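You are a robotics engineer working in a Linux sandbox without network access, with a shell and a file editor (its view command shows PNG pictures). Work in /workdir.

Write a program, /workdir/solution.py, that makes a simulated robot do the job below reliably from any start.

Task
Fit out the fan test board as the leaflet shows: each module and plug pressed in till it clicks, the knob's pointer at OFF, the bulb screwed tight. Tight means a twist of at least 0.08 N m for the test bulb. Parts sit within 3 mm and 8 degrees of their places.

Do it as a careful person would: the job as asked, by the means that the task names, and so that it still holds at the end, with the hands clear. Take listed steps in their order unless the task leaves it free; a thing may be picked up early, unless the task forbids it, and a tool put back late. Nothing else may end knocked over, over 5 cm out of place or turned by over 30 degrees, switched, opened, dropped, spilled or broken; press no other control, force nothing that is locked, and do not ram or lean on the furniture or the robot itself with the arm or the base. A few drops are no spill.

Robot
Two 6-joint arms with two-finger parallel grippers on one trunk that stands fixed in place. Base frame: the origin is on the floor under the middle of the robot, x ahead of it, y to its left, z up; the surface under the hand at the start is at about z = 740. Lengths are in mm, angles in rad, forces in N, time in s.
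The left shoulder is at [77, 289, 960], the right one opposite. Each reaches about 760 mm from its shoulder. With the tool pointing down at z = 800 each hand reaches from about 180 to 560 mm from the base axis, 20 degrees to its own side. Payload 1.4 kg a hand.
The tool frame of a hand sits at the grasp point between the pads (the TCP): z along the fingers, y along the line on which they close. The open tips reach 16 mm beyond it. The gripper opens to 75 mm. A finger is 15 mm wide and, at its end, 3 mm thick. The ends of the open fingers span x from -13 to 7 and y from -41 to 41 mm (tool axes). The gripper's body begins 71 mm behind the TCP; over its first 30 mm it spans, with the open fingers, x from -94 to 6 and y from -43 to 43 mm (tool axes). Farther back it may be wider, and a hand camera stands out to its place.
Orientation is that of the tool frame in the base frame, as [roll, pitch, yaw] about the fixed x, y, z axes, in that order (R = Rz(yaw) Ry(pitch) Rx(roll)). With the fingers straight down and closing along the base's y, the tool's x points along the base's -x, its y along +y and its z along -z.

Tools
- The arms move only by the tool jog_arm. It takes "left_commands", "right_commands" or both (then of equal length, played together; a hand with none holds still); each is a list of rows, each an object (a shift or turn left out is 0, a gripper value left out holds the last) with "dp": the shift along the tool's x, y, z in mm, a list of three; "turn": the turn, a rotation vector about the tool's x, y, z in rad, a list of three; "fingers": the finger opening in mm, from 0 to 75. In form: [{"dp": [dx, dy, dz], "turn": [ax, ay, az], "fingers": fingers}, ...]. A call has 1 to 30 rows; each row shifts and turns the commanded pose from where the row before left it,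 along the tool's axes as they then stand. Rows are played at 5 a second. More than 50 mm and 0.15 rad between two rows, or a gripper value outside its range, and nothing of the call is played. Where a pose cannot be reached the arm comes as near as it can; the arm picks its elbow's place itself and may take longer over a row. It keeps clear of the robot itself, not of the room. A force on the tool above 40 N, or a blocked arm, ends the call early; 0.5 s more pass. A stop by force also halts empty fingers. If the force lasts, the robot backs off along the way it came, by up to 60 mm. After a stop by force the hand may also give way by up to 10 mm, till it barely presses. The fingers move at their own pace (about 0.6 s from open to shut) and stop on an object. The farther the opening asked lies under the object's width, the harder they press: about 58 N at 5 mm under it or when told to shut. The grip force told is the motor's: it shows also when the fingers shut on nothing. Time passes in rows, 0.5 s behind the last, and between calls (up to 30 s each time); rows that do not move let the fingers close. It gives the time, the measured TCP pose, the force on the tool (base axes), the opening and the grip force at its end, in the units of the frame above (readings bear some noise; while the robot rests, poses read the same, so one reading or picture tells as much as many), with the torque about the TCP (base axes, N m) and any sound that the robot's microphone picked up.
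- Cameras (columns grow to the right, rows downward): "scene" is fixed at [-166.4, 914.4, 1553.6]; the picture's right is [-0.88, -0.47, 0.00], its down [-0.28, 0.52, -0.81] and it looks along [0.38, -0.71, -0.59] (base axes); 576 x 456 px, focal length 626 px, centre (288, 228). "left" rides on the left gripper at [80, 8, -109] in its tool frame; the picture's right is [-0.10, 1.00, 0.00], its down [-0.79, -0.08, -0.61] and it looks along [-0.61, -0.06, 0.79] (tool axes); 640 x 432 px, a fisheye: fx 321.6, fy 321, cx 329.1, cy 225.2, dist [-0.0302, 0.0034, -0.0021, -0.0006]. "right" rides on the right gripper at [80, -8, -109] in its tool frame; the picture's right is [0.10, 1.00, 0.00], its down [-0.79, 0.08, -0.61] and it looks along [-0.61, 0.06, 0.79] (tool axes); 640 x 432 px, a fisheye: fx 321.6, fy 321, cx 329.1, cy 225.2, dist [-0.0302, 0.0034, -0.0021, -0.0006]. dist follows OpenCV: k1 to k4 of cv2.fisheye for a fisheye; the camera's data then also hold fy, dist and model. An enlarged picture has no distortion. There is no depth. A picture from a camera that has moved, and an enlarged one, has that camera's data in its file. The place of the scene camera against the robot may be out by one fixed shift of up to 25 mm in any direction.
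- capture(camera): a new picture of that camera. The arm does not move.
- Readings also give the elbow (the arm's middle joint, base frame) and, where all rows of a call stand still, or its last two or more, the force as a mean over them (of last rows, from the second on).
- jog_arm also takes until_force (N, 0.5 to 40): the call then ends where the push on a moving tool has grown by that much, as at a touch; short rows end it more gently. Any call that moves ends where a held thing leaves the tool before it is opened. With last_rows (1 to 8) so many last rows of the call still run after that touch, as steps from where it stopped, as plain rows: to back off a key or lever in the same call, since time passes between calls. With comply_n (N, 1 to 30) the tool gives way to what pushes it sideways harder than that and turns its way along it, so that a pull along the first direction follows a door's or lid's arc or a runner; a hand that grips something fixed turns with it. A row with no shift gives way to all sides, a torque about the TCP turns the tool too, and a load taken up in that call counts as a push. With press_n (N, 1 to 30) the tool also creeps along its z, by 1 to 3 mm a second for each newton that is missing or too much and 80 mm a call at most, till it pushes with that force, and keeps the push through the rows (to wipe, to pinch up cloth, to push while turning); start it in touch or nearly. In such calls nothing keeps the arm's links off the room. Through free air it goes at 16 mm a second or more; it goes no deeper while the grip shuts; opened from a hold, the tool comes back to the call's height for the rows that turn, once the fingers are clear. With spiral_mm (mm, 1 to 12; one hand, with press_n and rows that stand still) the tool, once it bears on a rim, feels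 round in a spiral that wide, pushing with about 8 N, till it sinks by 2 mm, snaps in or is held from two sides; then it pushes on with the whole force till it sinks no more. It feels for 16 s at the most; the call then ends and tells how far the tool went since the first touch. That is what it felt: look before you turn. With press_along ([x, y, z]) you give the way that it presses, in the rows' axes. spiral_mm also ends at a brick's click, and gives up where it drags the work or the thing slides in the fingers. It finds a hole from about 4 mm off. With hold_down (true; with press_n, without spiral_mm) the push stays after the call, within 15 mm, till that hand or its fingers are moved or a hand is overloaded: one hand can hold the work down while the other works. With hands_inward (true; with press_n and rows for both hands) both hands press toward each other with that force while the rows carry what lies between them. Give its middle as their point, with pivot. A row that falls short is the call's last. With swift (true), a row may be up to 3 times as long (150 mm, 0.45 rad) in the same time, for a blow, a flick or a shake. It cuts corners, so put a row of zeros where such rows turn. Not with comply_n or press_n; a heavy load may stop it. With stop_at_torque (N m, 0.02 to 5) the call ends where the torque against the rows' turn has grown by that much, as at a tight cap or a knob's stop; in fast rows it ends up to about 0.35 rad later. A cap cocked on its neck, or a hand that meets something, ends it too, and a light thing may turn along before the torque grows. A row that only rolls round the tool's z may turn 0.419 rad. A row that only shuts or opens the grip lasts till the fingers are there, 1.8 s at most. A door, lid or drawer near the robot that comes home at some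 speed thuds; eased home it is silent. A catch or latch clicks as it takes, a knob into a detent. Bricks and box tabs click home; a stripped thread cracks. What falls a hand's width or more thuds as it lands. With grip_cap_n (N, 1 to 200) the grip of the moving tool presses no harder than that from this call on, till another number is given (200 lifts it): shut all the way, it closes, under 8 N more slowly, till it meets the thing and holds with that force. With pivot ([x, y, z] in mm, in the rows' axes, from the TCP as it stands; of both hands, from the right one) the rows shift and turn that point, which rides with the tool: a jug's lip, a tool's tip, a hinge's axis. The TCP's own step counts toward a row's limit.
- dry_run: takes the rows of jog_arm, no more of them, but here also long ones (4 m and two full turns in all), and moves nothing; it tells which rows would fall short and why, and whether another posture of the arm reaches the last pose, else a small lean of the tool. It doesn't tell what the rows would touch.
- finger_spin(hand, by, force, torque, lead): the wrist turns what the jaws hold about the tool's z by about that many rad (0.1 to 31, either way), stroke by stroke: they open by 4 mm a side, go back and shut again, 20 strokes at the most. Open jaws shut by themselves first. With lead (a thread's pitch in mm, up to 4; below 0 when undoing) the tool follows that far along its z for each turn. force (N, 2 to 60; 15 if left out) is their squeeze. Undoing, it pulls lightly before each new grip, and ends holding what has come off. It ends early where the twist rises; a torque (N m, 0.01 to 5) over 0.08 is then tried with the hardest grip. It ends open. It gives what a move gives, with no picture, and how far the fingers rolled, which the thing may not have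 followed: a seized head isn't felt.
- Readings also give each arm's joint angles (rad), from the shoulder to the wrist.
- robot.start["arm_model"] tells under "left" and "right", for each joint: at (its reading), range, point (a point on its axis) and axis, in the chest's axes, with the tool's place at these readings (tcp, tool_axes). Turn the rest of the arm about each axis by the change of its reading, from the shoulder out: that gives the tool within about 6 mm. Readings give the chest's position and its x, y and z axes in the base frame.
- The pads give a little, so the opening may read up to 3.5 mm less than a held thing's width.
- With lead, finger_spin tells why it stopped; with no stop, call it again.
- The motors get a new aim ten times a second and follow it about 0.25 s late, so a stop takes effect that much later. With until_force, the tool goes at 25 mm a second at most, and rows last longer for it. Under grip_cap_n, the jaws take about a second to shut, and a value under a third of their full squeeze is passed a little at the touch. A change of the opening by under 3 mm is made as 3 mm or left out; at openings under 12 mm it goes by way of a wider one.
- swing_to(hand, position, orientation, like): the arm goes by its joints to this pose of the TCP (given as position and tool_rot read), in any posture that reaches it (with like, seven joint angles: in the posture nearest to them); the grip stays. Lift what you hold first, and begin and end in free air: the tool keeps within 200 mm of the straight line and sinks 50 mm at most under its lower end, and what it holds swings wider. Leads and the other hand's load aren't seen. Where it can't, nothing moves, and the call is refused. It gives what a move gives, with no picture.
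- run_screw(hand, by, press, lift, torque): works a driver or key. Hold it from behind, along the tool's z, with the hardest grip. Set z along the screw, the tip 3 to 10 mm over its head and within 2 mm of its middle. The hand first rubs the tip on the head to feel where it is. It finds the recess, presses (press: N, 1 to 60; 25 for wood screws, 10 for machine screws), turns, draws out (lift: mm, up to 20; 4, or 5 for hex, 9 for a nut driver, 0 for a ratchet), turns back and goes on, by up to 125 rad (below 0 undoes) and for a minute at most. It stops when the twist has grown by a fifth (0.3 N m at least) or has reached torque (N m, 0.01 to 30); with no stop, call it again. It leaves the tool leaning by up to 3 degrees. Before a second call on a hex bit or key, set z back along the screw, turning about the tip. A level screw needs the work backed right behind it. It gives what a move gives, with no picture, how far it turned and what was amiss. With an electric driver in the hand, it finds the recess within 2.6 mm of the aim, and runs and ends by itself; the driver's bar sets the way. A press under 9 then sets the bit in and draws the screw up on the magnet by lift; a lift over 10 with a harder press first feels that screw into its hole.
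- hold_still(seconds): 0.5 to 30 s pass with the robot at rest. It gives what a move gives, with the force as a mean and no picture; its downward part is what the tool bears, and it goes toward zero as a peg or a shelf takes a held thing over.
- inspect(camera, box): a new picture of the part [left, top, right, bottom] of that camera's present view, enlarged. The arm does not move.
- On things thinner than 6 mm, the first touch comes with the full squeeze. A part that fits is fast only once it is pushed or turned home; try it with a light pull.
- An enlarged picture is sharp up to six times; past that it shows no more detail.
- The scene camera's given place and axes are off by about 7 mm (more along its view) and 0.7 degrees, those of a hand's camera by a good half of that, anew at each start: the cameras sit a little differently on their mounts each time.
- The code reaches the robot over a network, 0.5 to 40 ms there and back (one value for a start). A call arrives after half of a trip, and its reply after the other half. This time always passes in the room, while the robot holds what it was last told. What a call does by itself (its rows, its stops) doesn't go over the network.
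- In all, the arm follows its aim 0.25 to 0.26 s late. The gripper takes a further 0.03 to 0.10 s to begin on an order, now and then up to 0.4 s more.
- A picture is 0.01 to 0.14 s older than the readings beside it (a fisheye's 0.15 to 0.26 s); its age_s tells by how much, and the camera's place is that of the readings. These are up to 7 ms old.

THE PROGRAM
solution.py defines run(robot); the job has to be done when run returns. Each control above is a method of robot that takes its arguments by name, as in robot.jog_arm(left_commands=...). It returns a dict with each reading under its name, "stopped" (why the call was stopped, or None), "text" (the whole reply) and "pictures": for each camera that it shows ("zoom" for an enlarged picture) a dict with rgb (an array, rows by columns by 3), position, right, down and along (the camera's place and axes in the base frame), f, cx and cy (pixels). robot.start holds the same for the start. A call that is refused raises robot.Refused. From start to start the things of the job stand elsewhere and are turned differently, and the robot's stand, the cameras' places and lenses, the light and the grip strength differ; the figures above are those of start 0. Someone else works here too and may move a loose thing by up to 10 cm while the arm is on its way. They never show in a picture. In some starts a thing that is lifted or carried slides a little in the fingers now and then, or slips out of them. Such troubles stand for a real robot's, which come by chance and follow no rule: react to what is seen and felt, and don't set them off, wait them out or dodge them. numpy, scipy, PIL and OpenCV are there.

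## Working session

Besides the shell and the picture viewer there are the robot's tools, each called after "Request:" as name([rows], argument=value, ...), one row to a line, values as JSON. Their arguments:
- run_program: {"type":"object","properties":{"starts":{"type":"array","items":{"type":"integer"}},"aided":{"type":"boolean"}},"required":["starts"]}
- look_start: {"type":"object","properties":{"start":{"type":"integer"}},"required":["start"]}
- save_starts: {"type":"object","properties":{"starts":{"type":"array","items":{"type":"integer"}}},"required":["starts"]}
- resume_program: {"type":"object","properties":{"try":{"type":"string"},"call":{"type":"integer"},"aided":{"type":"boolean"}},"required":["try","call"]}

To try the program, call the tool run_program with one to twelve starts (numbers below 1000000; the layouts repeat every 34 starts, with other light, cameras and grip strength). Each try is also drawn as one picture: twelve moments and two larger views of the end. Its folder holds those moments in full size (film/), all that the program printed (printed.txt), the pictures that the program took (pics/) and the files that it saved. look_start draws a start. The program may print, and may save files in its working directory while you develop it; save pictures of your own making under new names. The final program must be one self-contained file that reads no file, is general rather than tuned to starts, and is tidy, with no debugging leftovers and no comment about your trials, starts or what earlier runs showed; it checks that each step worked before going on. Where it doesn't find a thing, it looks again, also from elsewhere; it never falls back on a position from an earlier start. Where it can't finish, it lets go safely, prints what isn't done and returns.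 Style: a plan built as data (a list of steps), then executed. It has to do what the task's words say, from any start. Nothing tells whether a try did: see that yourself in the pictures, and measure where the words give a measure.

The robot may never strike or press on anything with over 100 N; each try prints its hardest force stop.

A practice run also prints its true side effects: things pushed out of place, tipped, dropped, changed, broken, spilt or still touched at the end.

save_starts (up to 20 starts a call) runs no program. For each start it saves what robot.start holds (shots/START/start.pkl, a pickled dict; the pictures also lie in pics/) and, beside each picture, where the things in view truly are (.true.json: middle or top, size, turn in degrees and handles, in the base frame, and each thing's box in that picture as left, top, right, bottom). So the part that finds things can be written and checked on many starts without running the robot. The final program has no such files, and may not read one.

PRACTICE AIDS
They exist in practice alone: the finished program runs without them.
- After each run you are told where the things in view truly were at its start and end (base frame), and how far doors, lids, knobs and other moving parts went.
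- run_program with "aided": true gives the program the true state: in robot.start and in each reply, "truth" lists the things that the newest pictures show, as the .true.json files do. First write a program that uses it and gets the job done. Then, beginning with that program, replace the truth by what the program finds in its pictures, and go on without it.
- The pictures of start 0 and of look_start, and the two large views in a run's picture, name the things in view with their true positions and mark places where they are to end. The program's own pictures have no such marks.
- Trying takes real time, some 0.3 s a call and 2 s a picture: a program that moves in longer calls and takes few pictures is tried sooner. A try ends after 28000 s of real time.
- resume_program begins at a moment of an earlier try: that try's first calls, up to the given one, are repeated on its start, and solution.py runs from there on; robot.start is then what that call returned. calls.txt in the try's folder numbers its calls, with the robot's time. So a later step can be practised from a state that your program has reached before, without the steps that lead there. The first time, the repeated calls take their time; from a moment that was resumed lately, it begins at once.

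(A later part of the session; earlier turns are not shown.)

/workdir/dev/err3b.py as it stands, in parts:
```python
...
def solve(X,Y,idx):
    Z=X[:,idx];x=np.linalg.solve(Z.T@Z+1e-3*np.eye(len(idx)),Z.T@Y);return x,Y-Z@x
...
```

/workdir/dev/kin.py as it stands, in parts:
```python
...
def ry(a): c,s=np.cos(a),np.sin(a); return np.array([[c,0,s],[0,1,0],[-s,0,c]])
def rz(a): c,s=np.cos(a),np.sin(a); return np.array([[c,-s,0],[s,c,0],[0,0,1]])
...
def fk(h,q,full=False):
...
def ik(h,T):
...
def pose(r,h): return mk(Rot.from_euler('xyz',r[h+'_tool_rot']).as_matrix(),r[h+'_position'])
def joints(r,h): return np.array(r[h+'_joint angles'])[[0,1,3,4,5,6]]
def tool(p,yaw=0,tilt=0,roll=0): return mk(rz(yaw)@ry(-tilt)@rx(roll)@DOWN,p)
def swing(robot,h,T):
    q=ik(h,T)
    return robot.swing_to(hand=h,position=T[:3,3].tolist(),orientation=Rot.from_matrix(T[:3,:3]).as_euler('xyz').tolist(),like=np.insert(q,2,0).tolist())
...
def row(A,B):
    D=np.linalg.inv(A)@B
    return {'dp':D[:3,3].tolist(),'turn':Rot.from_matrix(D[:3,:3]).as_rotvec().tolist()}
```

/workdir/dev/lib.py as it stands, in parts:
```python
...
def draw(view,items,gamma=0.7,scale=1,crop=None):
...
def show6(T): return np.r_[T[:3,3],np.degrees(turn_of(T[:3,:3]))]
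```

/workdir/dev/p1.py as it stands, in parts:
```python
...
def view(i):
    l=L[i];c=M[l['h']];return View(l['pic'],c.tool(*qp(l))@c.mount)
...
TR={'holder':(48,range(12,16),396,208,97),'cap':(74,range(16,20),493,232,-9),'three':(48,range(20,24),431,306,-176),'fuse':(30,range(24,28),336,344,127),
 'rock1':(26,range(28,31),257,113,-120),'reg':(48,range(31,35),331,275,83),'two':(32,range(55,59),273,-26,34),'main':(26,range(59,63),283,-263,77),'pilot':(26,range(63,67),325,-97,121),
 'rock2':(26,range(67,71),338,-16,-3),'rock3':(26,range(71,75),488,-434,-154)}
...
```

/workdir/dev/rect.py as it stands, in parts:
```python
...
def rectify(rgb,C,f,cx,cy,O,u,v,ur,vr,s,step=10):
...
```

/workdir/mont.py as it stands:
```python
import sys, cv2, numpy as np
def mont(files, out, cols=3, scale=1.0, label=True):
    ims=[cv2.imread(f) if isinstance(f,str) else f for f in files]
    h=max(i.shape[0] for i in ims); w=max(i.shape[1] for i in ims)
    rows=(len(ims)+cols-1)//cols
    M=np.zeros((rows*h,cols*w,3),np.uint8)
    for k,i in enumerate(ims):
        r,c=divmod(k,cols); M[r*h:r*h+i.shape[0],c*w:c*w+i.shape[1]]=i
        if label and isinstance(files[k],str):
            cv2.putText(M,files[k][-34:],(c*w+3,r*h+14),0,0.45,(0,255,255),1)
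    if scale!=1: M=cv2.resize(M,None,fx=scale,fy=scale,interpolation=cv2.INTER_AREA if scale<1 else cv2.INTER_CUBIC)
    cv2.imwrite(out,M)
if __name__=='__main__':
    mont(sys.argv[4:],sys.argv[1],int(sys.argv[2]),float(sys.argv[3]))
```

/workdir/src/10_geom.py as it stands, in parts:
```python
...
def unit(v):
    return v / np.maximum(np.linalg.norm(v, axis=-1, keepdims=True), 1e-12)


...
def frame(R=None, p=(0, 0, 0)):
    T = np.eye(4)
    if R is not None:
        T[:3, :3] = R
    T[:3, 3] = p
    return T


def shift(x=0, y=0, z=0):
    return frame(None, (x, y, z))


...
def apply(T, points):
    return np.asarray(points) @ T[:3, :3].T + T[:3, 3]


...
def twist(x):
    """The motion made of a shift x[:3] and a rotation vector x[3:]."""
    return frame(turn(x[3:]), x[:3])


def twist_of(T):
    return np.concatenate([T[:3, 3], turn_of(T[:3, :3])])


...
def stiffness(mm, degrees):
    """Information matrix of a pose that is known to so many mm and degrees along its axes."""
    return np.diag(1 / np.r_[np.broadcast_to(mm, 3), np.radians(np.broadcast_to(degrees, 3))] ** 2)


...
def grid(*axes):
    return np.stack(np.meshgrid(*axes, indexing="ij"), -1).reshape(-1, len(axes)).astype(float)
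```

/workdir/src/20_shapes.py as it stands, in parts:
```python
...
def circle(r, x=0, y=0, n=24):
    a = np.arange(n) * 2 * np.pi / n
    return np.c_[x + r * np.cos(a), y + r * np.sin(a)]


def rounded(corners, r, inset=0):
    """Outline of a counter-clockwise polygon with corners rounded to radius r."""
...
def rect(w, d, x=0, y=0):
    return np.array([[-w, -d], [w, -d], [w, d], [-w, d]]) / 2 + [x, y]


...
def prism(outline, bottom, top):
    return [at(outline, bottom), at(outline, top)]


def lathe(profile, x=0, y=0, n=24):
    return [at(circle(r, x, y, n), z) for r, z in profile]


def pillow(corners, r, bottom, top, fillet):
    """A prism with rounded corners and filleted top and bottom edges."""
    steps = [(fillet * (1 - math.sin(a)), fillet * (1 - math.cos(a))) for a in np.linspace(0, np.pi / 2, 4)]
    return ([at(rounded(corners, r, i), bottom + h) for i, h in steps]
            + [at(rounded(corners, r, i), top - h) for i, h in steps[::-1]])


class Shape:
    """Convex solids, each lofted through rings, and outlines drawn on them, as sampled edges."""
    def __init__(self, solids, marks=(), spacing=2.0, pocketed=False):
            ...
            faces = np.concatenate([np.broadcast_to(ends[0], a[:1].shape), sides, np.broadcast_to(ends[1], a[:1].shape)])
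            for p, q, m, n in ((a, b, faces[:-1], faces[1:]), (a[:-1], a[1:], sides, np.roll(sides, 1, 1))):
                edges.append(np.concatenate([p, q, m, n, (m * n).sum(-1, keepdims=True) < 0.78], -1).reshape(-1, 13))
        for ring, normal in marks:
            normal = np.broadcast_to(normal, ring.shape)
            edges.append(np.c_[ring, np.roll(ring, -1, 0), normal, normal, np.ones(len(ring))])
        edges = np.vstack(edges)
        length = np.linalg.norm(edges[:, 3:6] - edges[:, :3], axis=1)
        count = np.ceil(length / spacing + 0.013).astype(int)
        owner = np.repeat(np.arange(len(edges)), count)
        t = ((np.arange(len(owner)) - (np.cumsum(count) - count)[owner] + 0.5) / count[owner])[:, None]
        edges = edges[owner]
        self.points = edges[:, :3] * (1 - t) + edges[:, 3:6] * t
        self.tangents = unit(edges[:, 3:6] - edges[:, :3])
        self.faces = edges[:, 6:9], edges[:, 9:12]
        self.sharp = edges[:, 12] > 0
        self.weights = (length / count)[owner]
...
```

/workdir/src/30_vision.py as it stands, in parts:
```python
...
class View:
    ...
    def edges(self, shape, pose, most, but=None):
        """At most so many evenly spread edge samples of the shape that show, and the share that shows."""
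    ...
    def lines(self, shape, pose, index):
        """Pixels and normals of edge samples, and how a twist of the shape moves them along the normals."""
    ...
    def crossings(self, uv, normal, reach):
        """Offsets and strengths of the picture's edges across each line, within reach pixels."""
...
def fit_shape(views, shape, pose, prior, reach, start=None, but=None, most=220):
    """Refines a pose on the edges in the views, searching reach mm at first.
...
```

View /workdir/tmp/m.png

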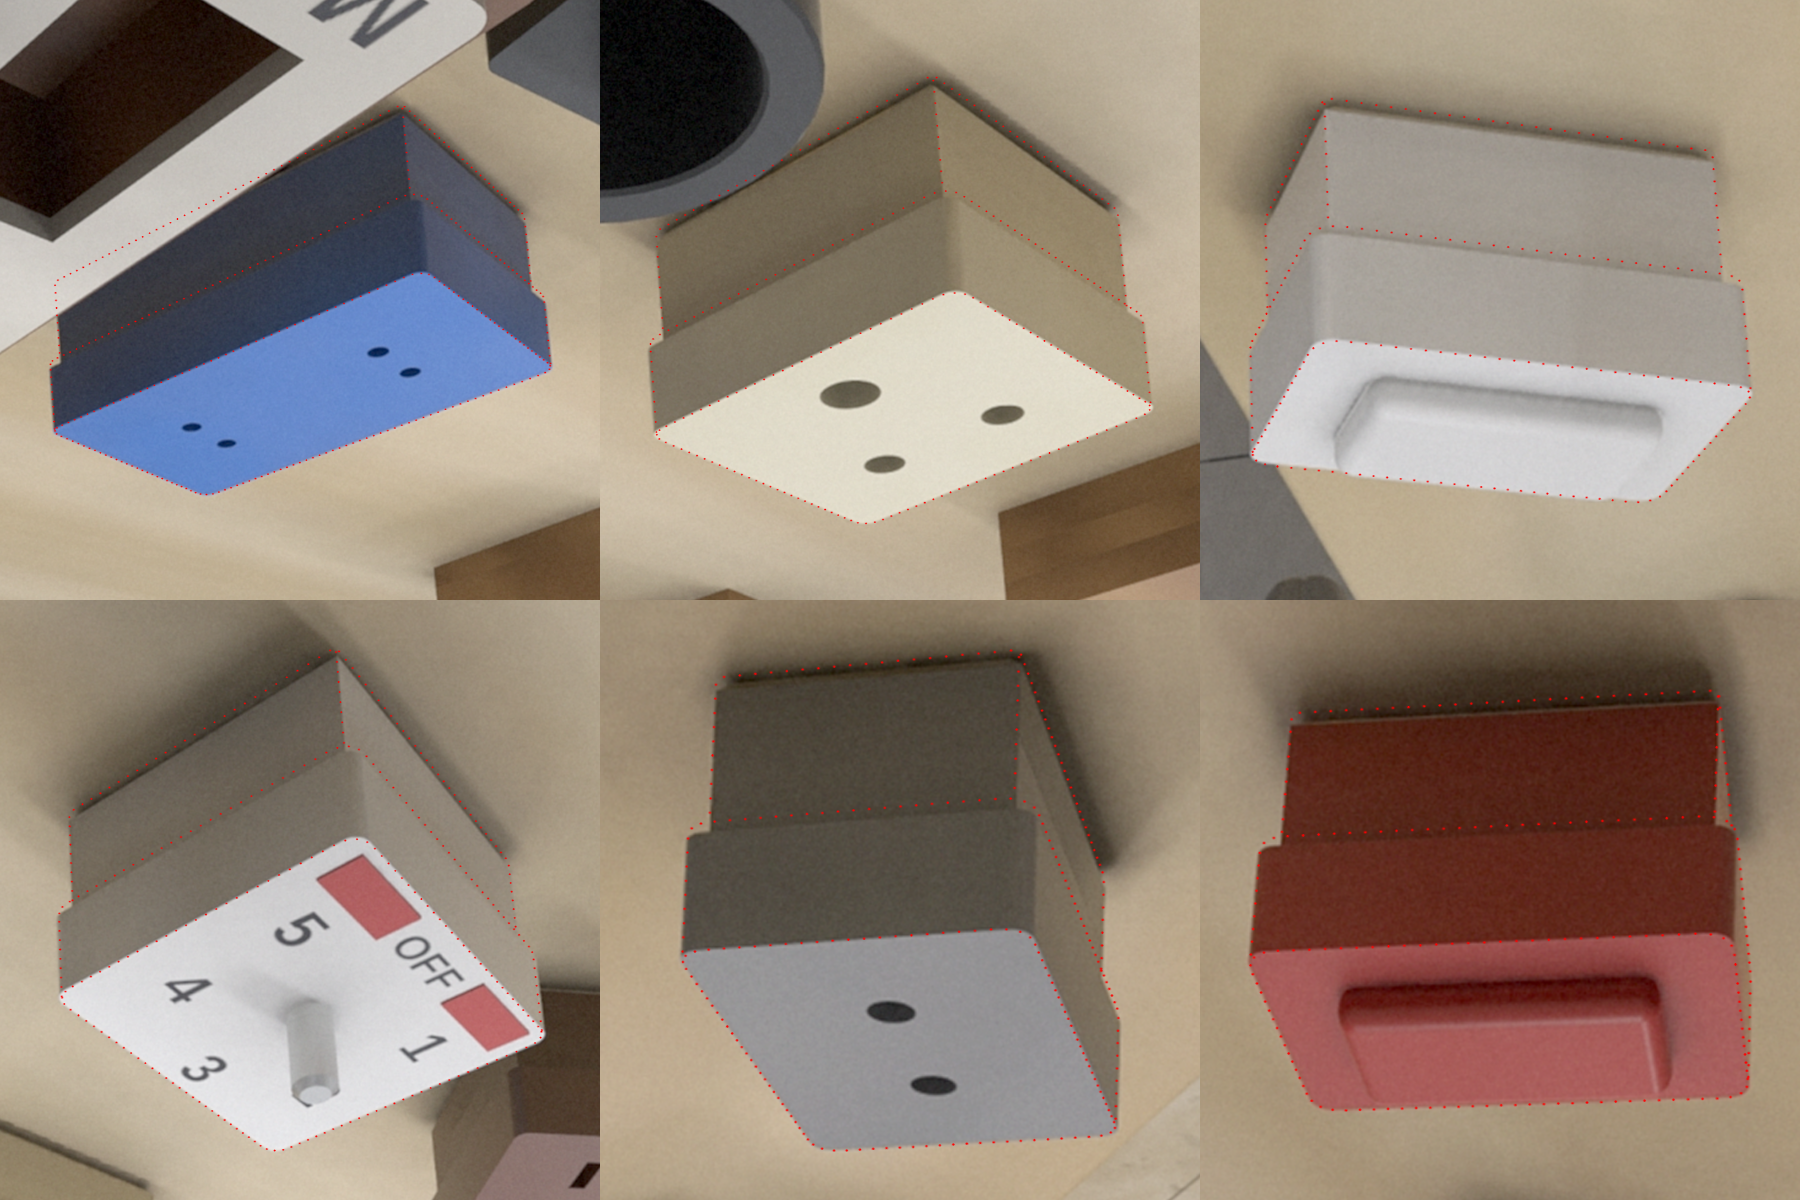

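```bash
cd /workdir; cat > dev/p2.py <<'E'
from p1 import *
def mod2(w):
    return Shape([[at(rect(w-6.4,37.6),0),at(rect(w-4,40),1.2),at(rect(w-4,40),16)],prism(rounded(rect(w,44),2.5),16,27)],(),1.5)
def rec(v,O,u,w,ur,vr,s,step=5):
    im=(255*(v.rgb[...,::-1]/255.)**.7).astype(np.uint8)
    return rectify(np.ascontiguousarray(im),v.camera,v.f,v.middle[0]+.5,v.middle[1]+.5,O,u,w,ur,vr,s,step)
if __name__=='__main__':
    ims=[]
    for n,z,k in (('cap',27,0),('three',27,0),('two',27,0),('fuse',27,0),('reg',27,0),('main',31,0),('pilot',27,0),('holder',46,0)):
        w,idx,x,y,a=TR[n];S=mod2(w);V=[view(i) for i in idx];T0=frame(rz(np.radians(a)),[x+3.5,y-3,741.7])
        f=fit_shape(V[:1] if n=='fuse' else V,S,T0,stiffness([4,4,1],[.01,.01,2]),4);v=V[k];T=fit_shape([v],S,f.pose,stiffness(1,.2),2,most=500).pose
        r=(-40,40) if n=='cap' else (-26,26)
        ims.append(rec(v,apply(T,[0,0,z]),T[:3,0],T[:3,1],r,(-26,26),9 if n!='cap' else 5.85))
    mont(ims,'tmp/m.png',4)
E
python3 dev/p2.py
```

```text
(no output)
```

View /workdir/tmp/m.png

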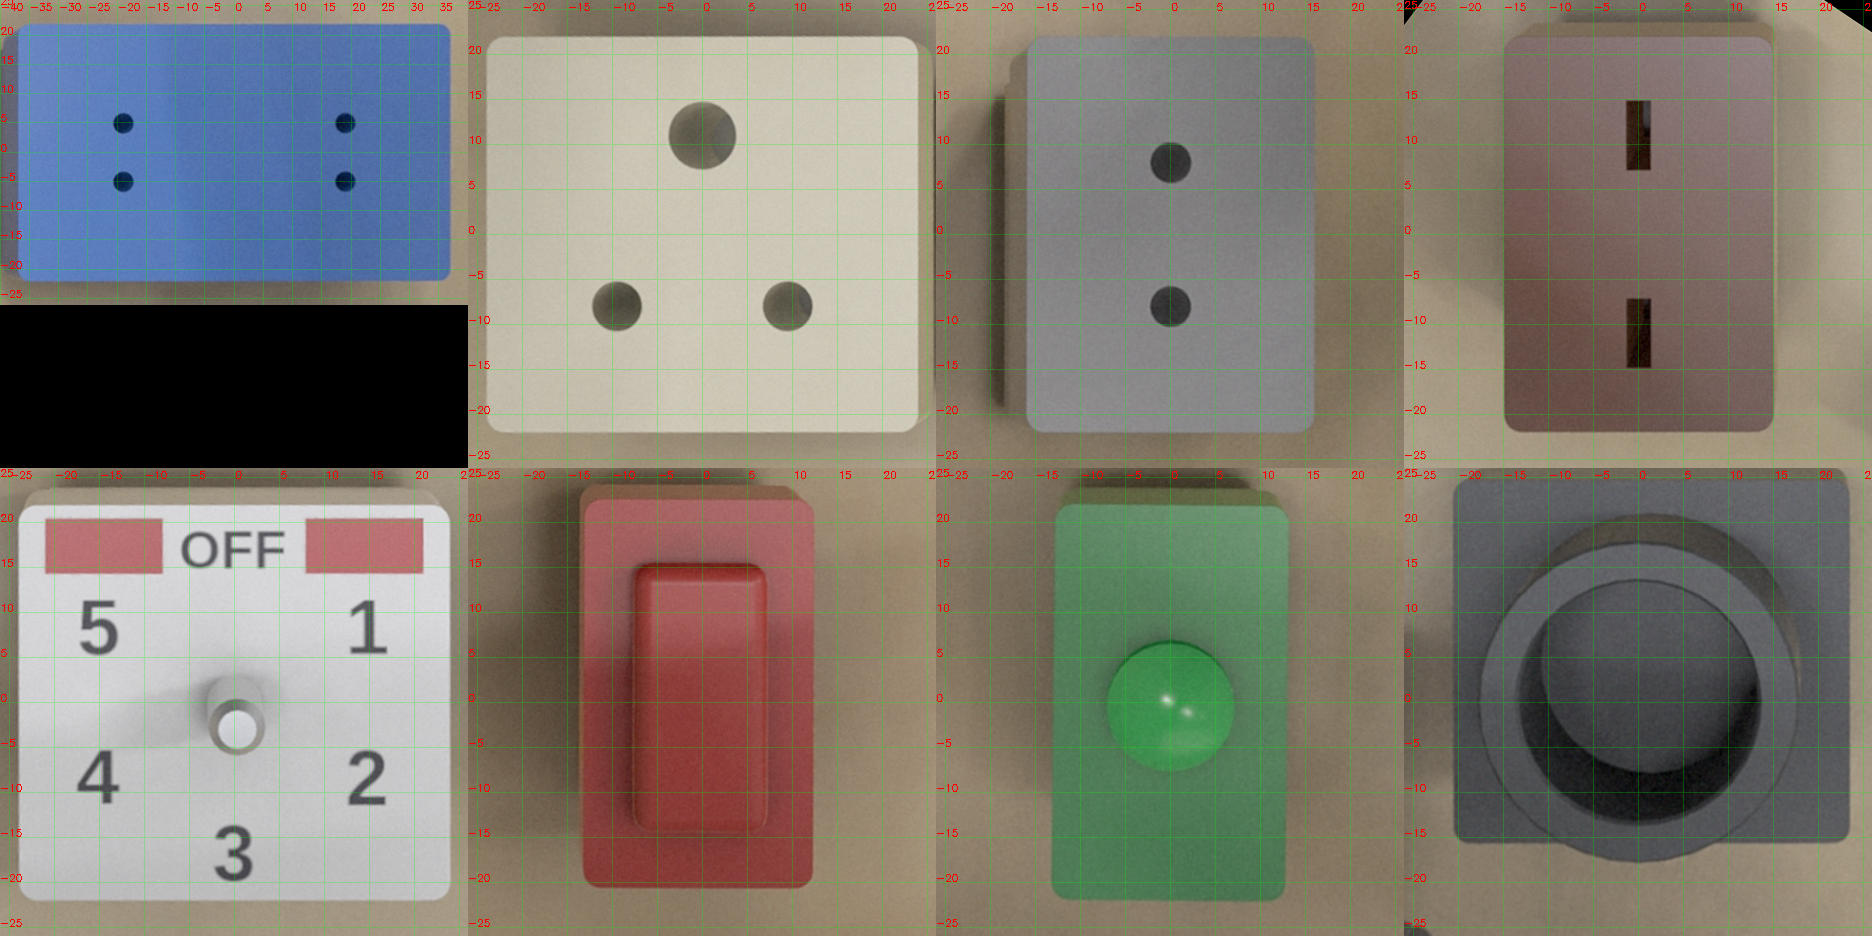

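```bash
cd /workdir; grep -n "neon\|plug" dev/e4.py | cut -c1-400; cat > dev/dim.py <<'E'
from p1 import *
import lib
src=open('/workdir/src/20_shapes.py').read().replace("count = np.ceil(length / spacing + 0.013).astype(int)","count = np.ceil(length / spacing + 0.013).astype(int) if FIX[0] is None else FIX[0]; self.count=count")
FIX=[None];exec(src)
def fitdims(make,p,free,groups,iters=4,reach=1.5,tie=(.5,.2),upright=False,verbose=True):
    """groups: list of (views, pose). per-view poses tied to a common pose"""
    p=dict(p);poses=[[T.copy() for v in V] for V,T in groups];common=[T.copy() for V,T in groups]
    for it in range(iters):
        span=max(reach*.6**it,.35)
        FIX[0]=None;S=make(**p);FIX[0]=S.count;D=[(make(**{**p,k:p[k]+.01}).points-S.points)/.01 for k in free];FIX[0]=None
        nv=sum(len(V) for V,_ in groups);n=len(free)+6*nv+6*len(groups);rows=[];o=len(free);Pm=np.zeros((n,n));Pb=np.zeros(n)
        Pm[:o,:o]=np.eye(o)/1.5**2
        for g,(V,_) in enumerate(groups):
            oc=len(free)+6*nv+6*g;Pm[oc:oc+6,oc:oc+6]+=stiffness(20,[.05,.05,20] if upright else 20)
            for k,v in enumerate(V):
                T=poses[g][k];idx,_=v.edges(S,T,900)
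                W=stiffness(*tie);e=twist_of(inv(common[g])@T);G=np.zeros((6,n));G[:,o:o+6]=np.eye(6);G[:,oc:oc+6]=-np.eye(6);Pm+=G.T@W@G;Pb-=G.T@W@e
                if len(idx)>8:
                    uv,nr,J=v.lines(S,T,idx);sc=v.f/np.linalg.norm(T[:3,3]-v.camera[:3,3]);px=max(span*sc,2.2)
                    A=np.zeros((len(idx),n));A[:,o:o+6]=J
                    for j,d in enumerate(D): A[:,j]=(J[:,:3]*d[idx]).sum(1)
                    rows.append((A,*v.crossings(uv,nr,px*1.3),px/2))
                o+=6
        x=np.zeros(n)
        for _ in range(8):
            H=Pm.copy();b=Pb.copy();hits=[]
            for A,off,st,sg in rows:
                w=st*np.exp(-.5*((off-(A@x)[:,None])/sg)**2);t=w.sum(1);goal=(w*off).sum(1)/(t+1e-9);wt=t/(t+.2)/(4*sg**2)
                H+=A.T@(A*wt[:,None]);b+=A.T@(goal*wt);hits.append(w.max(1).mean())
            x=np.linalg.solve(H,b)
        for j,k in enumerate(free): p[k]+=x[j]
        o=len(free)
        for g,(V,_) in enumerate(groups):
            oc=len(free)+6*nv+6*g;common[g]=common[g]@twist(x[oc:oc+6])
            for k in range(len(V)): poses[g][k]=poses[g][k]@twist(x[o:o+6]);o+=6
    sd=np.sqrt(np.diag(np.linalg.inv(H)))
    if verbose: print(' '.join('%s=%.2f(%.2f)'%(k,p[k],sd[j]) for j,k in enumerate(free)),np.array(hits),show6(common[0]))
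    return p,make(**p),poses
def coarse(S,V,T0,yaws=(0,),d=6):
    best=None
    for a in yaws:
        for s in grid([-d,0,d],[-d,0,d]):
            T=shift(*s)@T0@frame(rz(np.radians(a)));f=fit_shape(V,S,T,stiffness([6,6,1.5],[1,1,10]),5,most=120)
            if best is None or f.score>best.score: best=f
    return best.pose
E
cat > dev/p3.py <<'E'
from dim import *
def pin(r,top,x,y,c,ct): return lathe([(r-ct,0),(r,c),(r,top)],x,y,12)
def neon(w=22,d=32,b=14,t=34,f=2.5,r=3,py=8,pr=2,c=1,ct=1,l0=5,l1=3,lh=3):
    return Shape([pillow(rect(w,d),r,b,t,f),pin(pr,b+.5,0,py,c,ct),pin(pr,b+.5,0,-py,c,ct),lathe([(l0,t-.1),(l1,t+lh)],n=16)],(),1)
def plug(w=19,y0=-17,y1=2,w2=7,y2=20,b=15,t=33,f=1.5,r=2.5,c=1,ct=1,l0=2.8,l1=1.7,lh=1.6,lx=9,ly=-6):
    return Shape([pillow([(-w,y0),(w,y0),(w,y1),(w2,y2),(-w2,y2),(-w,y1)],r,b,t,f),pin(3.5,b+.5,0,11,c,ct),pin(2.5,b+.5,9.5,-8,c,ct),pin(2.5,b+.5,-9.5,-8,c,ct)]+[lathe([(l0,t-.1),(l1,t+lh)],k*lx,ly,12) for k in(-1,0,1)],(),1)
ims=[]
for make,idx,xy in ((neon,range(87,91),None),(plug,range(91,95),None)):
    V=[view(i) for i in idx]
    A=np.zeros((3,3));b=np.zeros(3)
    for v in V:
        im=v.rgb.astype(float);m=(im[...,0]>1.5*im[...,1])&(im[...,1]>1.3*im[...,2]) if make is neon else (im[...,1]>2.2*im[...,2])
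        n,lab,st,cen=cv2.connectedComponentsWithStats(m.astype(np.uint8));k=1+np.argmax(st[1:,4]);u=unit(v.camera[:3,:3]@np.r_[(cen[k]-v.middle)/v.f,1]);Pj=np.eye(3)-np.outer(u,u);A+=Pj;b+=Pj@v.camera[:3,3]
    c=np.linalg.solve(A,b);print(c)
    T=coarse(make(),V,shift(c[0],c[1],741.5),range(0,360,20),3)
    import inspect as I
    p={k:v.default for k,v in I.signature(make).parameters.items()}
    p,S,ps=fitdims(make,p,[k for k in p if k not in('c','ct','py','pr')],[(V,T)],7,4)
    ims+=[draw(v,[(S,T)],scale=2,crop=450) for v,T in zip(V,ps[0])]
mont(ims,'tmp/m.png',4)
E
python3 dev/p3.py
```

```text
18:    parts=[(t['name'],np.array(t['centre'])) for t in robot.start['truth']]+[('neon',np.array([312,-165,760.])),('plug',np.array([296,-362,760.]))]
[ 315.1  -174.89  765.74]
w=22.05(0.11) d=33.99(0.11) b=16.27(0.12) t=38.34(0.12) f=4.13(0.17) r=4.08(0.15) l0=5.06(0.05) l1=3.06(0.04) lh=2.98(0.09) [0.93 0.87 0.88 0.89] [ 315.08 -174.88  740.84    0.12   -0.12 -134.25]
[ 293.73 -377.57  766.23]
w=18.95(0.07) y0=-18.12(0.16) y1=1.83(0.20) w2=8.00(0.08) y2=19.84(0.16) b=16.40(0.22) t=39.94(0.24) f=1.28(0.33) r=3.96(0.18) l0=2.85(0.09) l1=3.04(0.03) lh=0.32(0.21) lx=10.00(0.04) ly=-7.16(0.16) [0.93 0.83 0.58 0.74] [ 293.63 -375.99  741.22   -0.06   -0.04  -14.55]
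```

View /workdir/tmp/m.png

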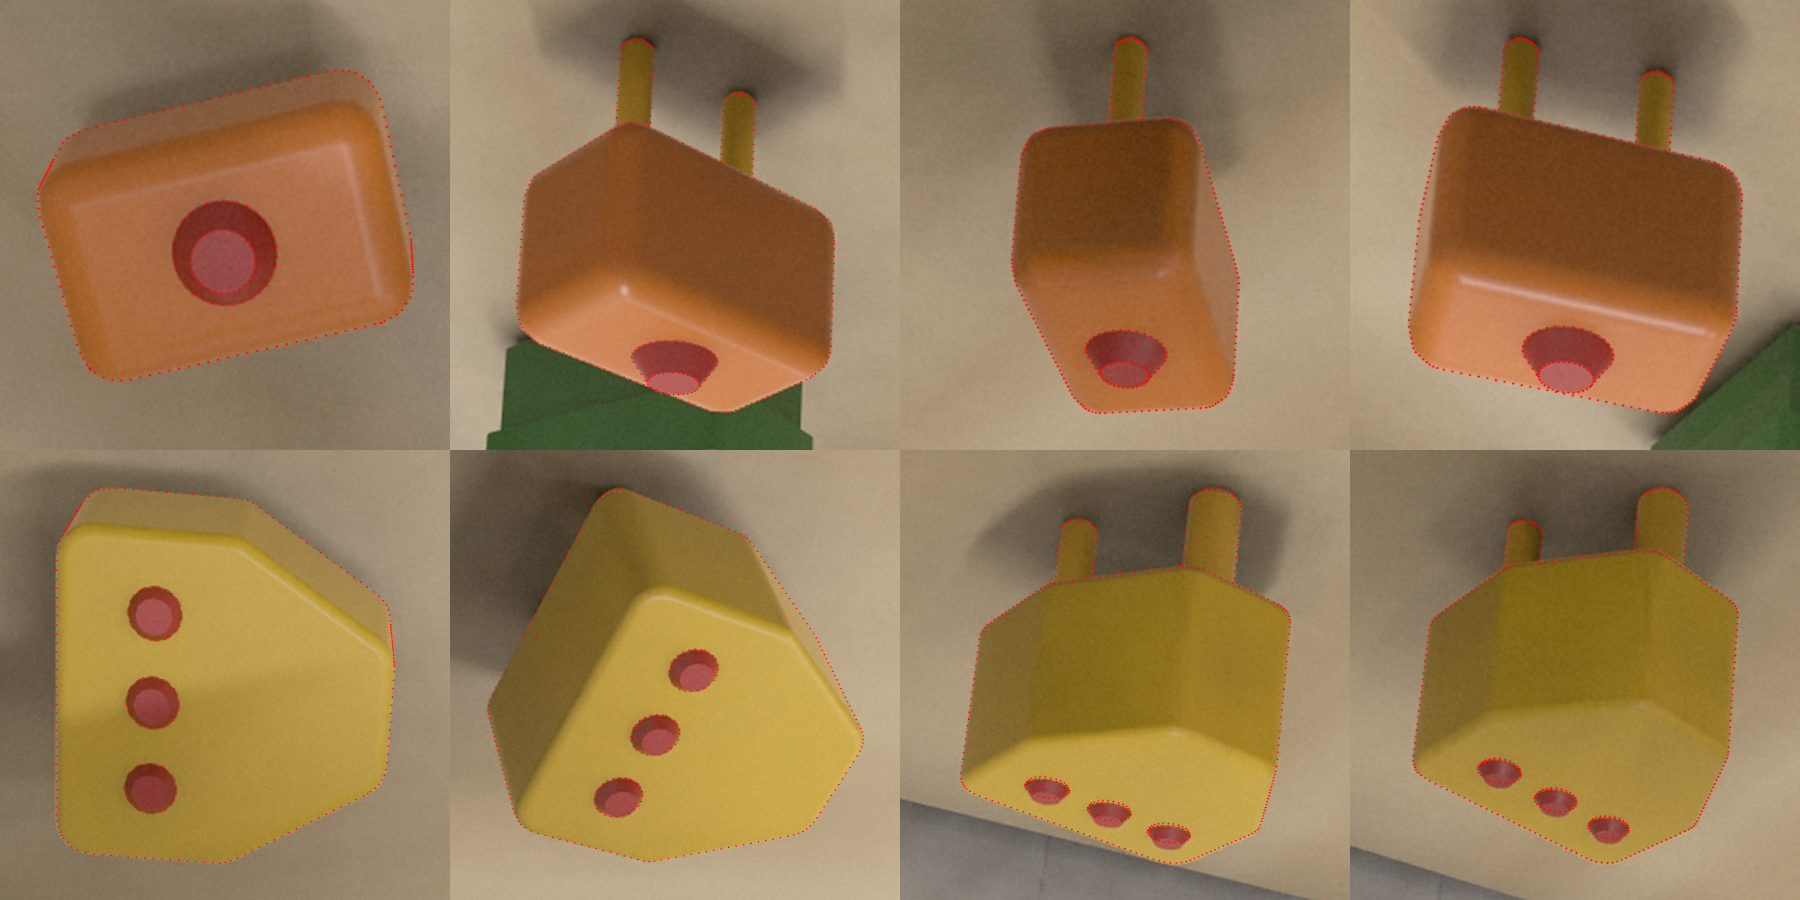

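```bash
cd /workdir; cat > dev/p4.py <<'E'
from dim import *
import inspect as I
def pin(r,top,x,y,c,ct): return lathe([(r-ct,0),(r,c),(r,top)],x,y,12)
def defaults(make): return {k:v.default for k,v in I.signature(make).parameters.items()}
def carrier(w=18,d=38,b=13,t=33,f=3,py=11,bw=7,bt=2,c=1,ct=.6):
    bl=lambda y:[at(rect(bt-2*ct,bw-2*ct,0,y),0),at(rect(bt,bw,0,y),c),at(rect(bt,bw,0,y),b+.5)]
    return Shape([pillow(rect(w,d),f+.05,b,t,f),bl(py),bl(-py)],(),1)
def capac(r=12,b=11,t=53,ch=1,pr=1.5,py=5,z0=40,z1=47,c=1,ct=.7):
    rings=lathe([(r-ch,b),(r,b+ch),(r,t-ch),(r-ch,t)],n=32)
    m=[(at(circle(r+.1,n=32),z),at(circle(1,n=32),0)) for z in (z0,z1)]
    return Shape([rings,pin(pr,b+.5,0,py,c,ct),pin(pr,b+.5,0,-py,c,ct)],m,1)
def knob(r0=11,r1=11.8,z=9,t=18.5,pw=2,p0=2,p1=11):
    return Shape([lathe([(r0,0),(r0,z+.1)]),lathe([(r1,z),(r1,t)])],[(at(rect(pw,p1-p0,0,(p0+p1)/2),t+.1),(0,0,1))],1)
def bulb(r0=13,z0=22,r1=14,z1=23,r2=17,z2=35,R=22.5,zc=49.5):
    return Shape([lathe([(r0-2,0),(r0,2),(r0,z0)]),lathe([(r1,z0),(r2,z2)]),lathe([(r2,z2)]+[(R*np.cos(a),zc+R*np.sin(a)) for a in np.linspace(-.3,1.45,8)])],(),1)
ims=[]
o=np.array([2,-3,1.5])
def lying(c,yaw,h,spin=0): return frame(rz(np.radians(yaw))@ry(np.pi/2)@rz(spin),np.array(c)+o)@shift(0,0,-h/2)
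V=[view(i) for i in range(35,39)];T=coarse(carrier(),V,frame(None,np.array([373,53,749])+o),[0],0)
best=max((fit_shape(V,carrier(),lying([373,53,749],a,33),stiffness(3,5),5) for a in range(0,360,15)),key=lambda f:f.score)
p=defaults(carrier);p,S,ps=fitdims(carrier,p,[k for k in p if k not in('c','ct','py')],[(V,best.pose)],6,3);ims+=[draw(v,[(S,T)],scale=2,crop=400) for v,T in list(zip(V,ps[0]))[:3]]
V=[view(i) for i in range(83,87)]
best=max((fit_shape(V,capac(),frame(rz(np.radians(a)),np.array([416,-320,766])+o)@shift(0,0,-26.5),stiffness(4,[6,6,10]),5) for a in range(0,180,15)),key=lambda f:f.score)
p=defaults(capac);p,S,ps=fitdims(capac,p,[k for k in p if k not in('c','ct','py')],[(V,best.pose)],6,3);ims+=[draw(v,[(S,T)],scale=2,crop=400) for v,T in list(zip(V,ps[0]))[:4]]
V=[view(i) for i in range(79,83)];T=coarse(knob(),V,shift(*(np.array([384,-45,740])+o)),range(0,360,15),2)
p=defaults(knob);p,S,ps=fitdims(knob,p,list(p),[(V,T)],6,2,upright=True);ims+=[draw(v,[(S,T)],scale=2,crop=400) for v,T in list(zip(V,ps[0]))[:4]]
V=[view(i) for i in range(75,79)];T=coarse(bulb(),V,shift(*(np.array([576,-79,740])+o)),[0],3)
p=defaults(bulb);p,S,ps=fitdims(bulb,p,['r0','r1','r2','R','zc'],[(V,T)],6,3,upright=True);ims+=[draw(v,[(S,T)],scale=2,crop=400) for v,T in list(zip(V,ps[0]))[:4]]
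mont(ims,'tmp/m.png',5)
E
python3 dev/p4.py
```

```text
w=18.18(0.15) d=38.01(0.13) b=13.06(0.09) t=32.97(0.10) f=2.96(0.19) bw=7.11(0.05) bt=2.04(0.06) [0.77 0.85 0.83 0.8 ] [360.72  57.64 750.34  22.76  87.82 -22.53]
r=12.08(0.03) b=12.05(0.10) t=52.53(0.14) ch=0.02(0.02) pr=1.54(0.05) z0=41.37(0.13) z1=46.51(0.13) [0.87 0.79 0.78 0.79] [ 412.36 -323.91  741.23   -0.13    5.67    0.8 ]
r0=12.00(0.05) r1=12.48(0.03) z=10.97(0.08) t=19.27(0.08) pw=2.22(0.11) p0=1.89(0.14) p1=11.71(0.14) [0.45 0.57 0.48 0.58] [385.98 -48.35 740.81   0.74  -0.16  86.56]
r0=12.69(0.05) r1=12.75(0.08) r2=18.30(0.06) R=22.63(0.05) zc=49.48(0.09) [0.39 0.39 0.31 0.32] [578.33 -84.83 743.04  -0.06  -0.58  -2.79]
```

View /workdir/tmp/m.png

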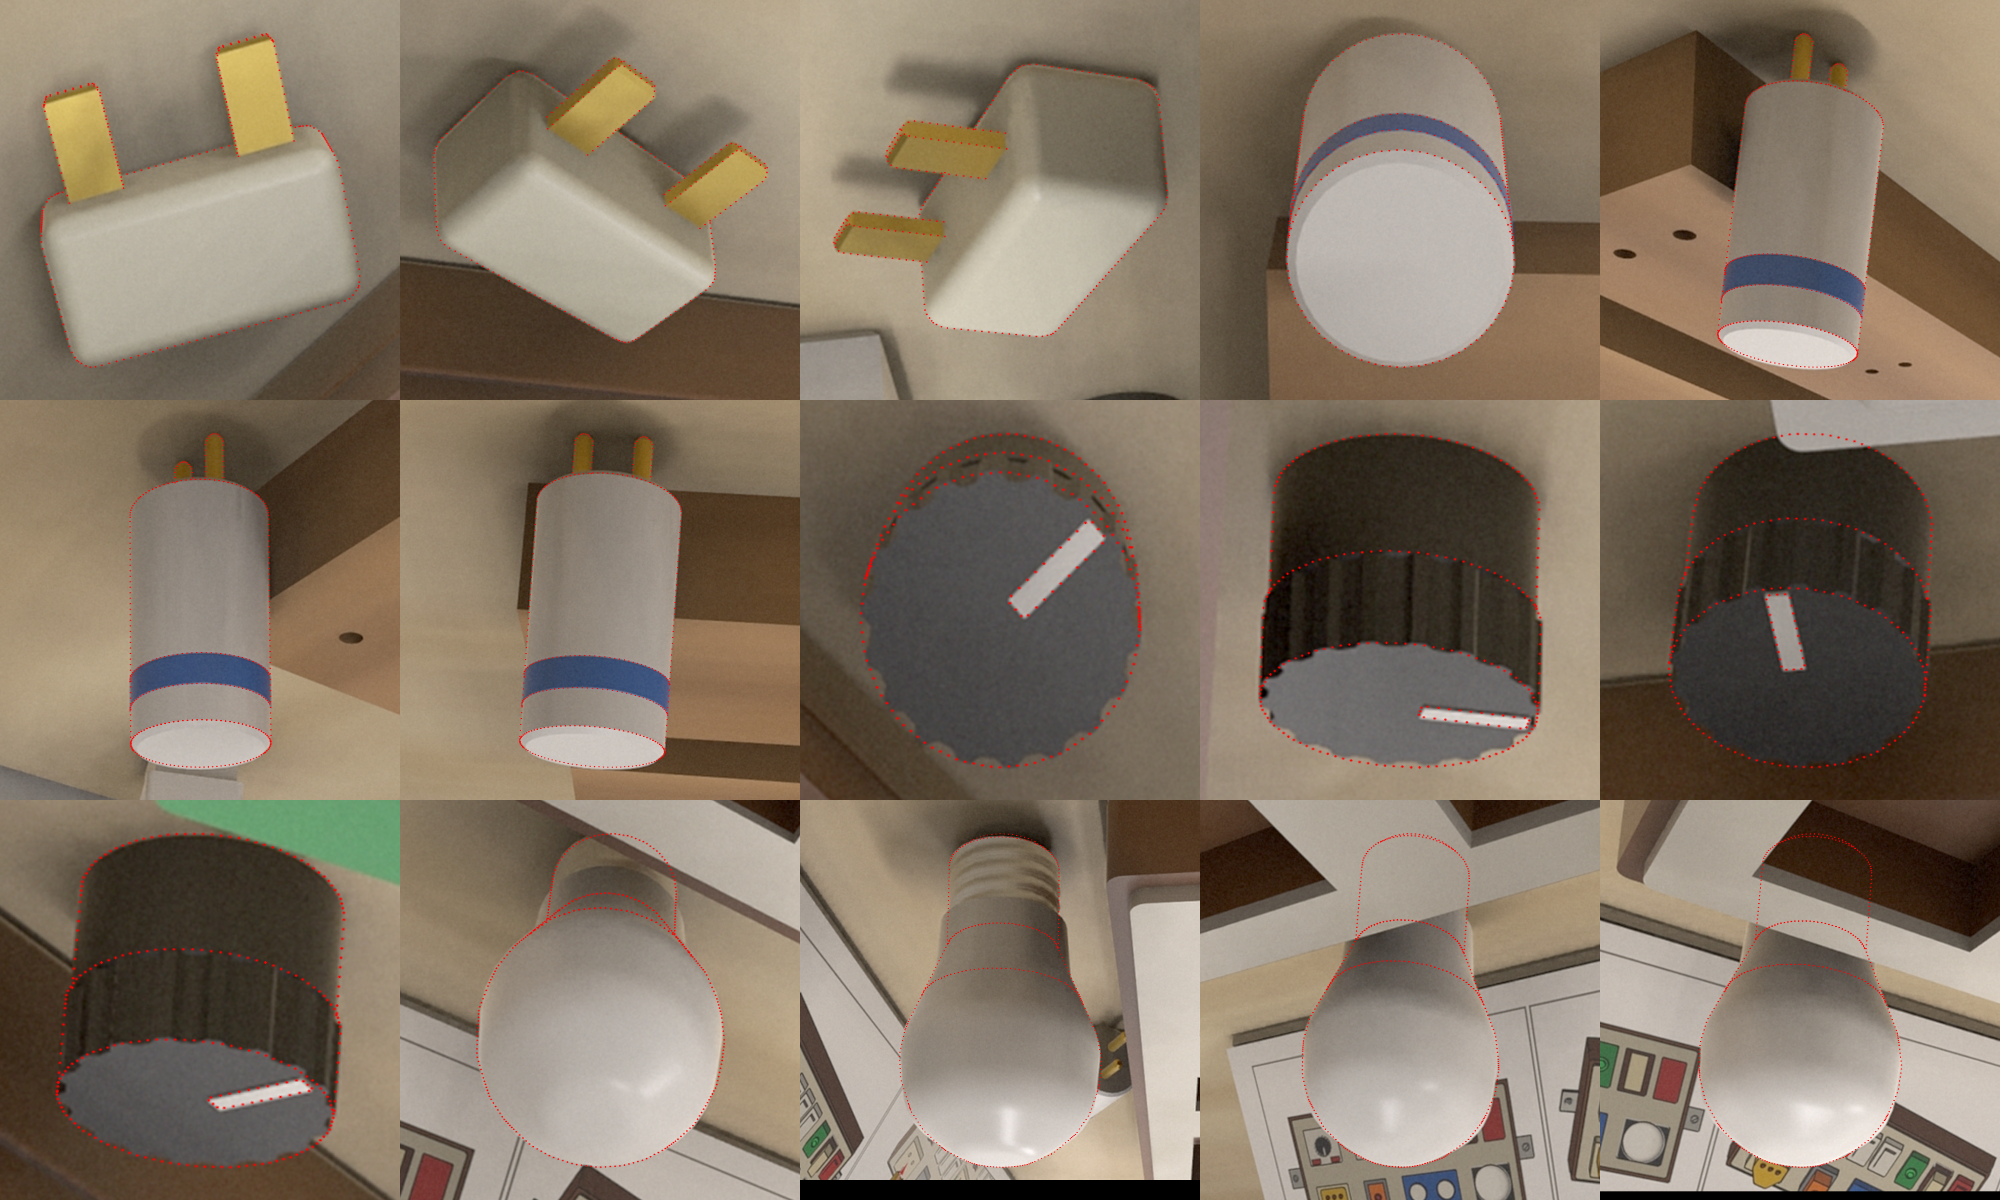

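```bash
cd /workdir; cat > dev/p5.py <<'E'
from dim import *
import inspect as I
def defaults(make): return {k:v.default for k,v in I.signature(make).parameters.items()}
o=np.array([3,-3,1.5])
def body(w,hb,c,cz,r,ins): return [[at(rect(w-2*ins-2*c,44-2*ins-2*c),0),at(rect(w-2*ins,44-2*ins),cz),at(rect(w-2*ins,44-2*ins),hb+.1)],prism(rounded(rect(w,44),r),hb,27)]
def rocker(hb=16,c=1.2,cz=1.2,r=2,ins=2,pw=15,pd=30,pt=31,f=2): return Shape(body(26,hb,c,cz,r,ins)+[pillow(rect(pw,pd),f+.05,22,pt,f)],(),1)
def holder(hb=16,c=1.2,cz=1.2,r=2,ins=2,ro=17.7,ri=13.4,t=46): return Shape(body(48,hb,c,cz,r,ins)+[lathe([(ro,26.9),(ro,t)],n=32)],[(at(circle(ri,n=32),t+.05),(0,0,1))],1)
def reg(hb=16,c=1.2,cz=1.2,r=2,ins=2,rs=3.05,rt=2.1,z=37,t=38): return Shape(body(48,hb,c,cz,r,ins)+[lathe([(rs,26.9),(rs,z),(rt,t)],n=16)],[(at(rect(13,6,x,17.35),27.05),(0,0,1)) for x in(-14.5,14.5)],1)
def pilot(hb=16,c=1.2,cz=1.2,r=2,ins=2,r0=7,z0=28,t=32): return Shape(body(26,hb,c,cz,r,ins)+[lathe([(r0,26.9)]+[(r0*np.cos(a),z0+(t-z0)*np.sin(a)) for a in np.linspace(0,1.4,5)],n=20)],(),1)
def bulb(r0=12.8,z0=19,r1=14.2,r2=15.5,z2=30,r3=20.5,z3=40.5,R=22.5,zc=49.5):
    return Shape([lathe([(r0-1,0),(r0,1.5),(r0,z0+.1)]),lathe([(r1,z0),(r2,z2+.1)]),lathe([(r2,z2),(r3,z3)]+[(R*np.cos(a),zc+R*np.sin(a)) for a in np.linspace(-.15,1.45,8)])],(),1)
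ims=[]
for make,names in ((rocker,('main','rock1','rock2')),(holder,('holder',)),(reg,('reg',)),(pilot,('pilot',))):
    G=[]
    for n in names:
        w,idx,x,y,a=TR[n];V=[view(i) for i in idx];G.append((V,fit_shape(V,make(),frame(rz(np.radians(a)),np.array([x,y,740])+o),stiffness([4,4,1],[.01,.01,2]),4).pose))
    p=defaults(make);p,S,ps=fitdims(make,p,[k for k in p if k!='c'],G,5,1.2,upright=True);ims.append(draw(G[0][0][1],[(S,ps[0][1])],scale=2,crop=450))
V=[view(i) for i in range(75,79)];T=coarse(bulb(),V,shift(*(np.array([576,-79,740])+o)),[0],3)
p=defaults(bulb);p,S,ps=fitdims(bulb,p,['r0','z0','r1','r2','r3','R'],[(V,T)],6,2,upright=True);ims+=[draw(v,[(S,T)],scale=2,crop=450) for v,T in list(zip(V,ps[0]))[1:3]]
mont(ims,'tmp/m.png',3)
E
python3 dev/p5.py
```

```text
hb=15.96(0.03) cz=1.35(0.04) r=1.95(0.06) ins=2.00(0.02) pw=15.04(0.08) pd=29.75(0.13) pt=30.91(0.08) f=1.90(0.16) [0.86 0.82 0.84 0.83 0.76 0.75 0.74 0.81 0.77 0.8  0.75] [ 283.13 -265.91  741.49   -0.08   -0.05   76.63]
hb=15.94(0.05) cz=1.08(0.06) r=2.03(0.13) ins=2.02(0.04) ro=17.99(0.03) ri=13.33(0.04) t=45.66(0.04) [0.72 0.71 0.71 0.74] [400.28 204.39 741.83  -0.16  -0.01  96.56]
hb=16.00(0.05) cz=1.33(0.06) r=2.05(0.09) ins=2.07(0.04) rs=3.03(0.03) rt=2.05(0.06) z=36.98(0.08) t=38.00(0.08) [0.82 0.79 0.75 0.81] [335.45 272.16 742.3   -0.02  -0.09  82.65]
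hb=15.93(0.05) cz=1.32(0.06) r=1.98(0.12) ins=2.01(0.04) r0=7.02(0.04) z0=28.67(0.22) t=31.68(0.21) [0.84 0.42 0.8  0.84] [ 326.46 -100.42  741.03   -0.08   -0.    120.81]
r0=12.61(0.06) z0=16.63(0.12) r1=14.52(0.09) r2=15.98(0.06) r3=20.66(0.08) R=22.65(0.06) [0.48 0.46 0.36 0.35] [578.01 -84.67 743.09   0.14  -0.51   4.14]
```

View /workdir/tmp/m.png

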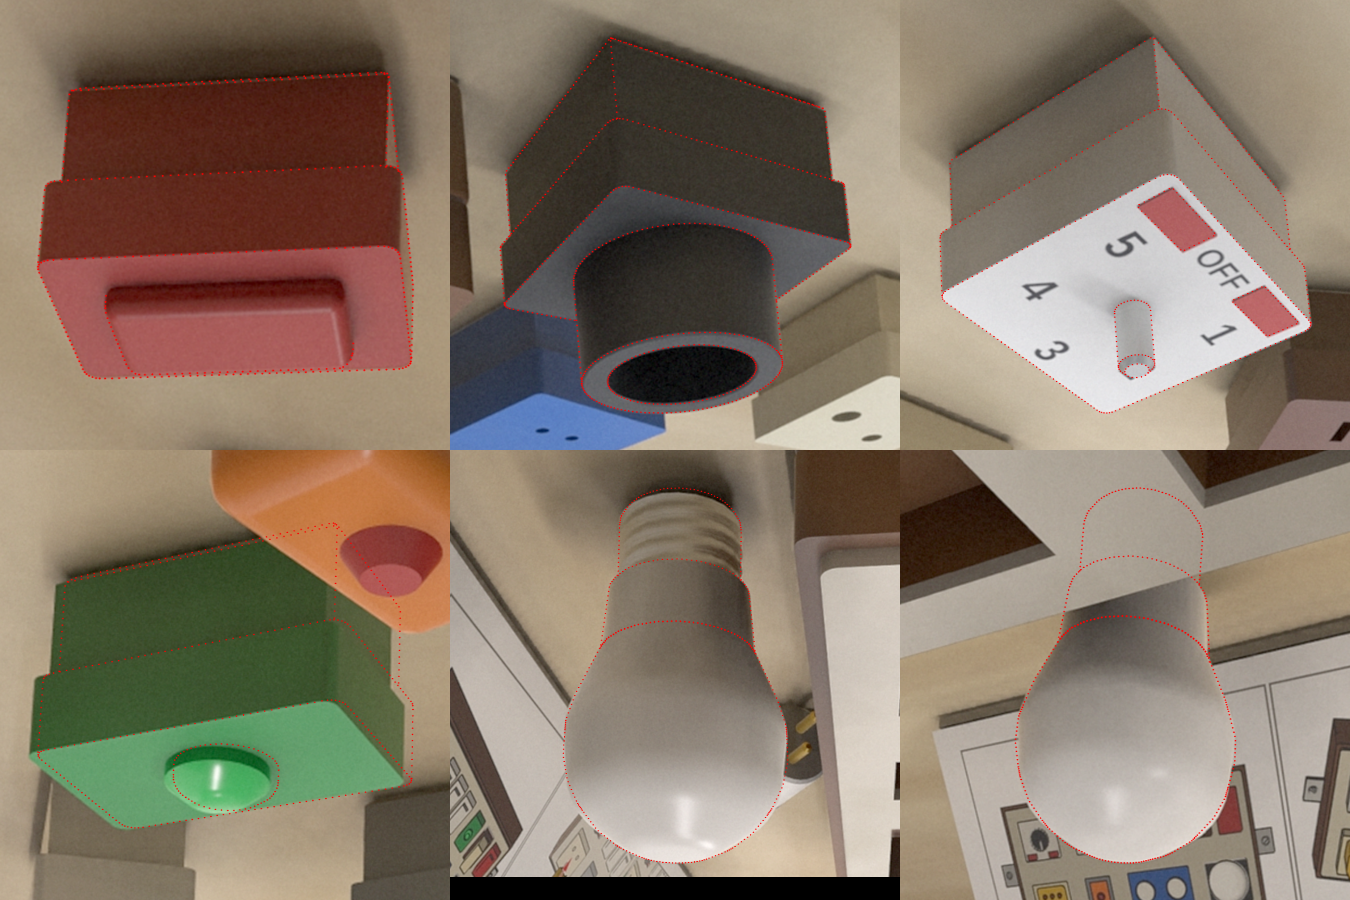

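```bash
cd /workdir
cat > dev/e6.py <<'E'
def run(robot):
    rng=np.random.default_rng(int(abs(robot.start['left_position'][0])*10));log=[]
    T={'left':tool([470,170,850],0,0.2),'right':tool([520,-170,880],0,0.9)}
    cmd={}
    for h in T: swing(robot,h,T[h]);cmd[h]=ik(h,T[h])
    r=robot.hold_still(seconds=1)
    FS=np.radians([0.55,1.75,1.3,1.35,1.4,1.15]);home=dict(cmd)
    for it in range(170):
        n=[1,1,2,3][it%4];rows={};rec={'n':n}
        for h in T:
            q=ik(h,pose(r,h));away=(q-home[h])/FS
            s=np.where(rng.uniform(-4,4,6)>away,1,-1);a=s*FS*rng.uniform(.6,[2,1.5,1.7,1.7,1.7,1.7] if n==1 else 1.4,6)
            path=[cmd[h]]+[q+a]*n+[q]
            rows[h+'_commands']=[row(fk(h,u),fk(h,v)) for u,v in zip(path,path[1:])]
            rec[h]=dict(q=q,a=a,prev=cmd[h]);cmd[h]=q
        r=robot.jog_arm(**rows)
        for h in T: rec[h]['after']=ik(h,pose(r,h));rec[h]['w']=np.r_[r[h+'_wrist_force'],r[h+'_torque']];rec[h]['j']=joints(r,h)
        rec['t']=r['time_s'];rec['stopped']=r['stopped'];log.append(rec)
    pickle.dump(log,open('log.pkl','wb'))
E
cat dev/kin.py dev/e6.py > solution.py
```

```text
(no output)
```

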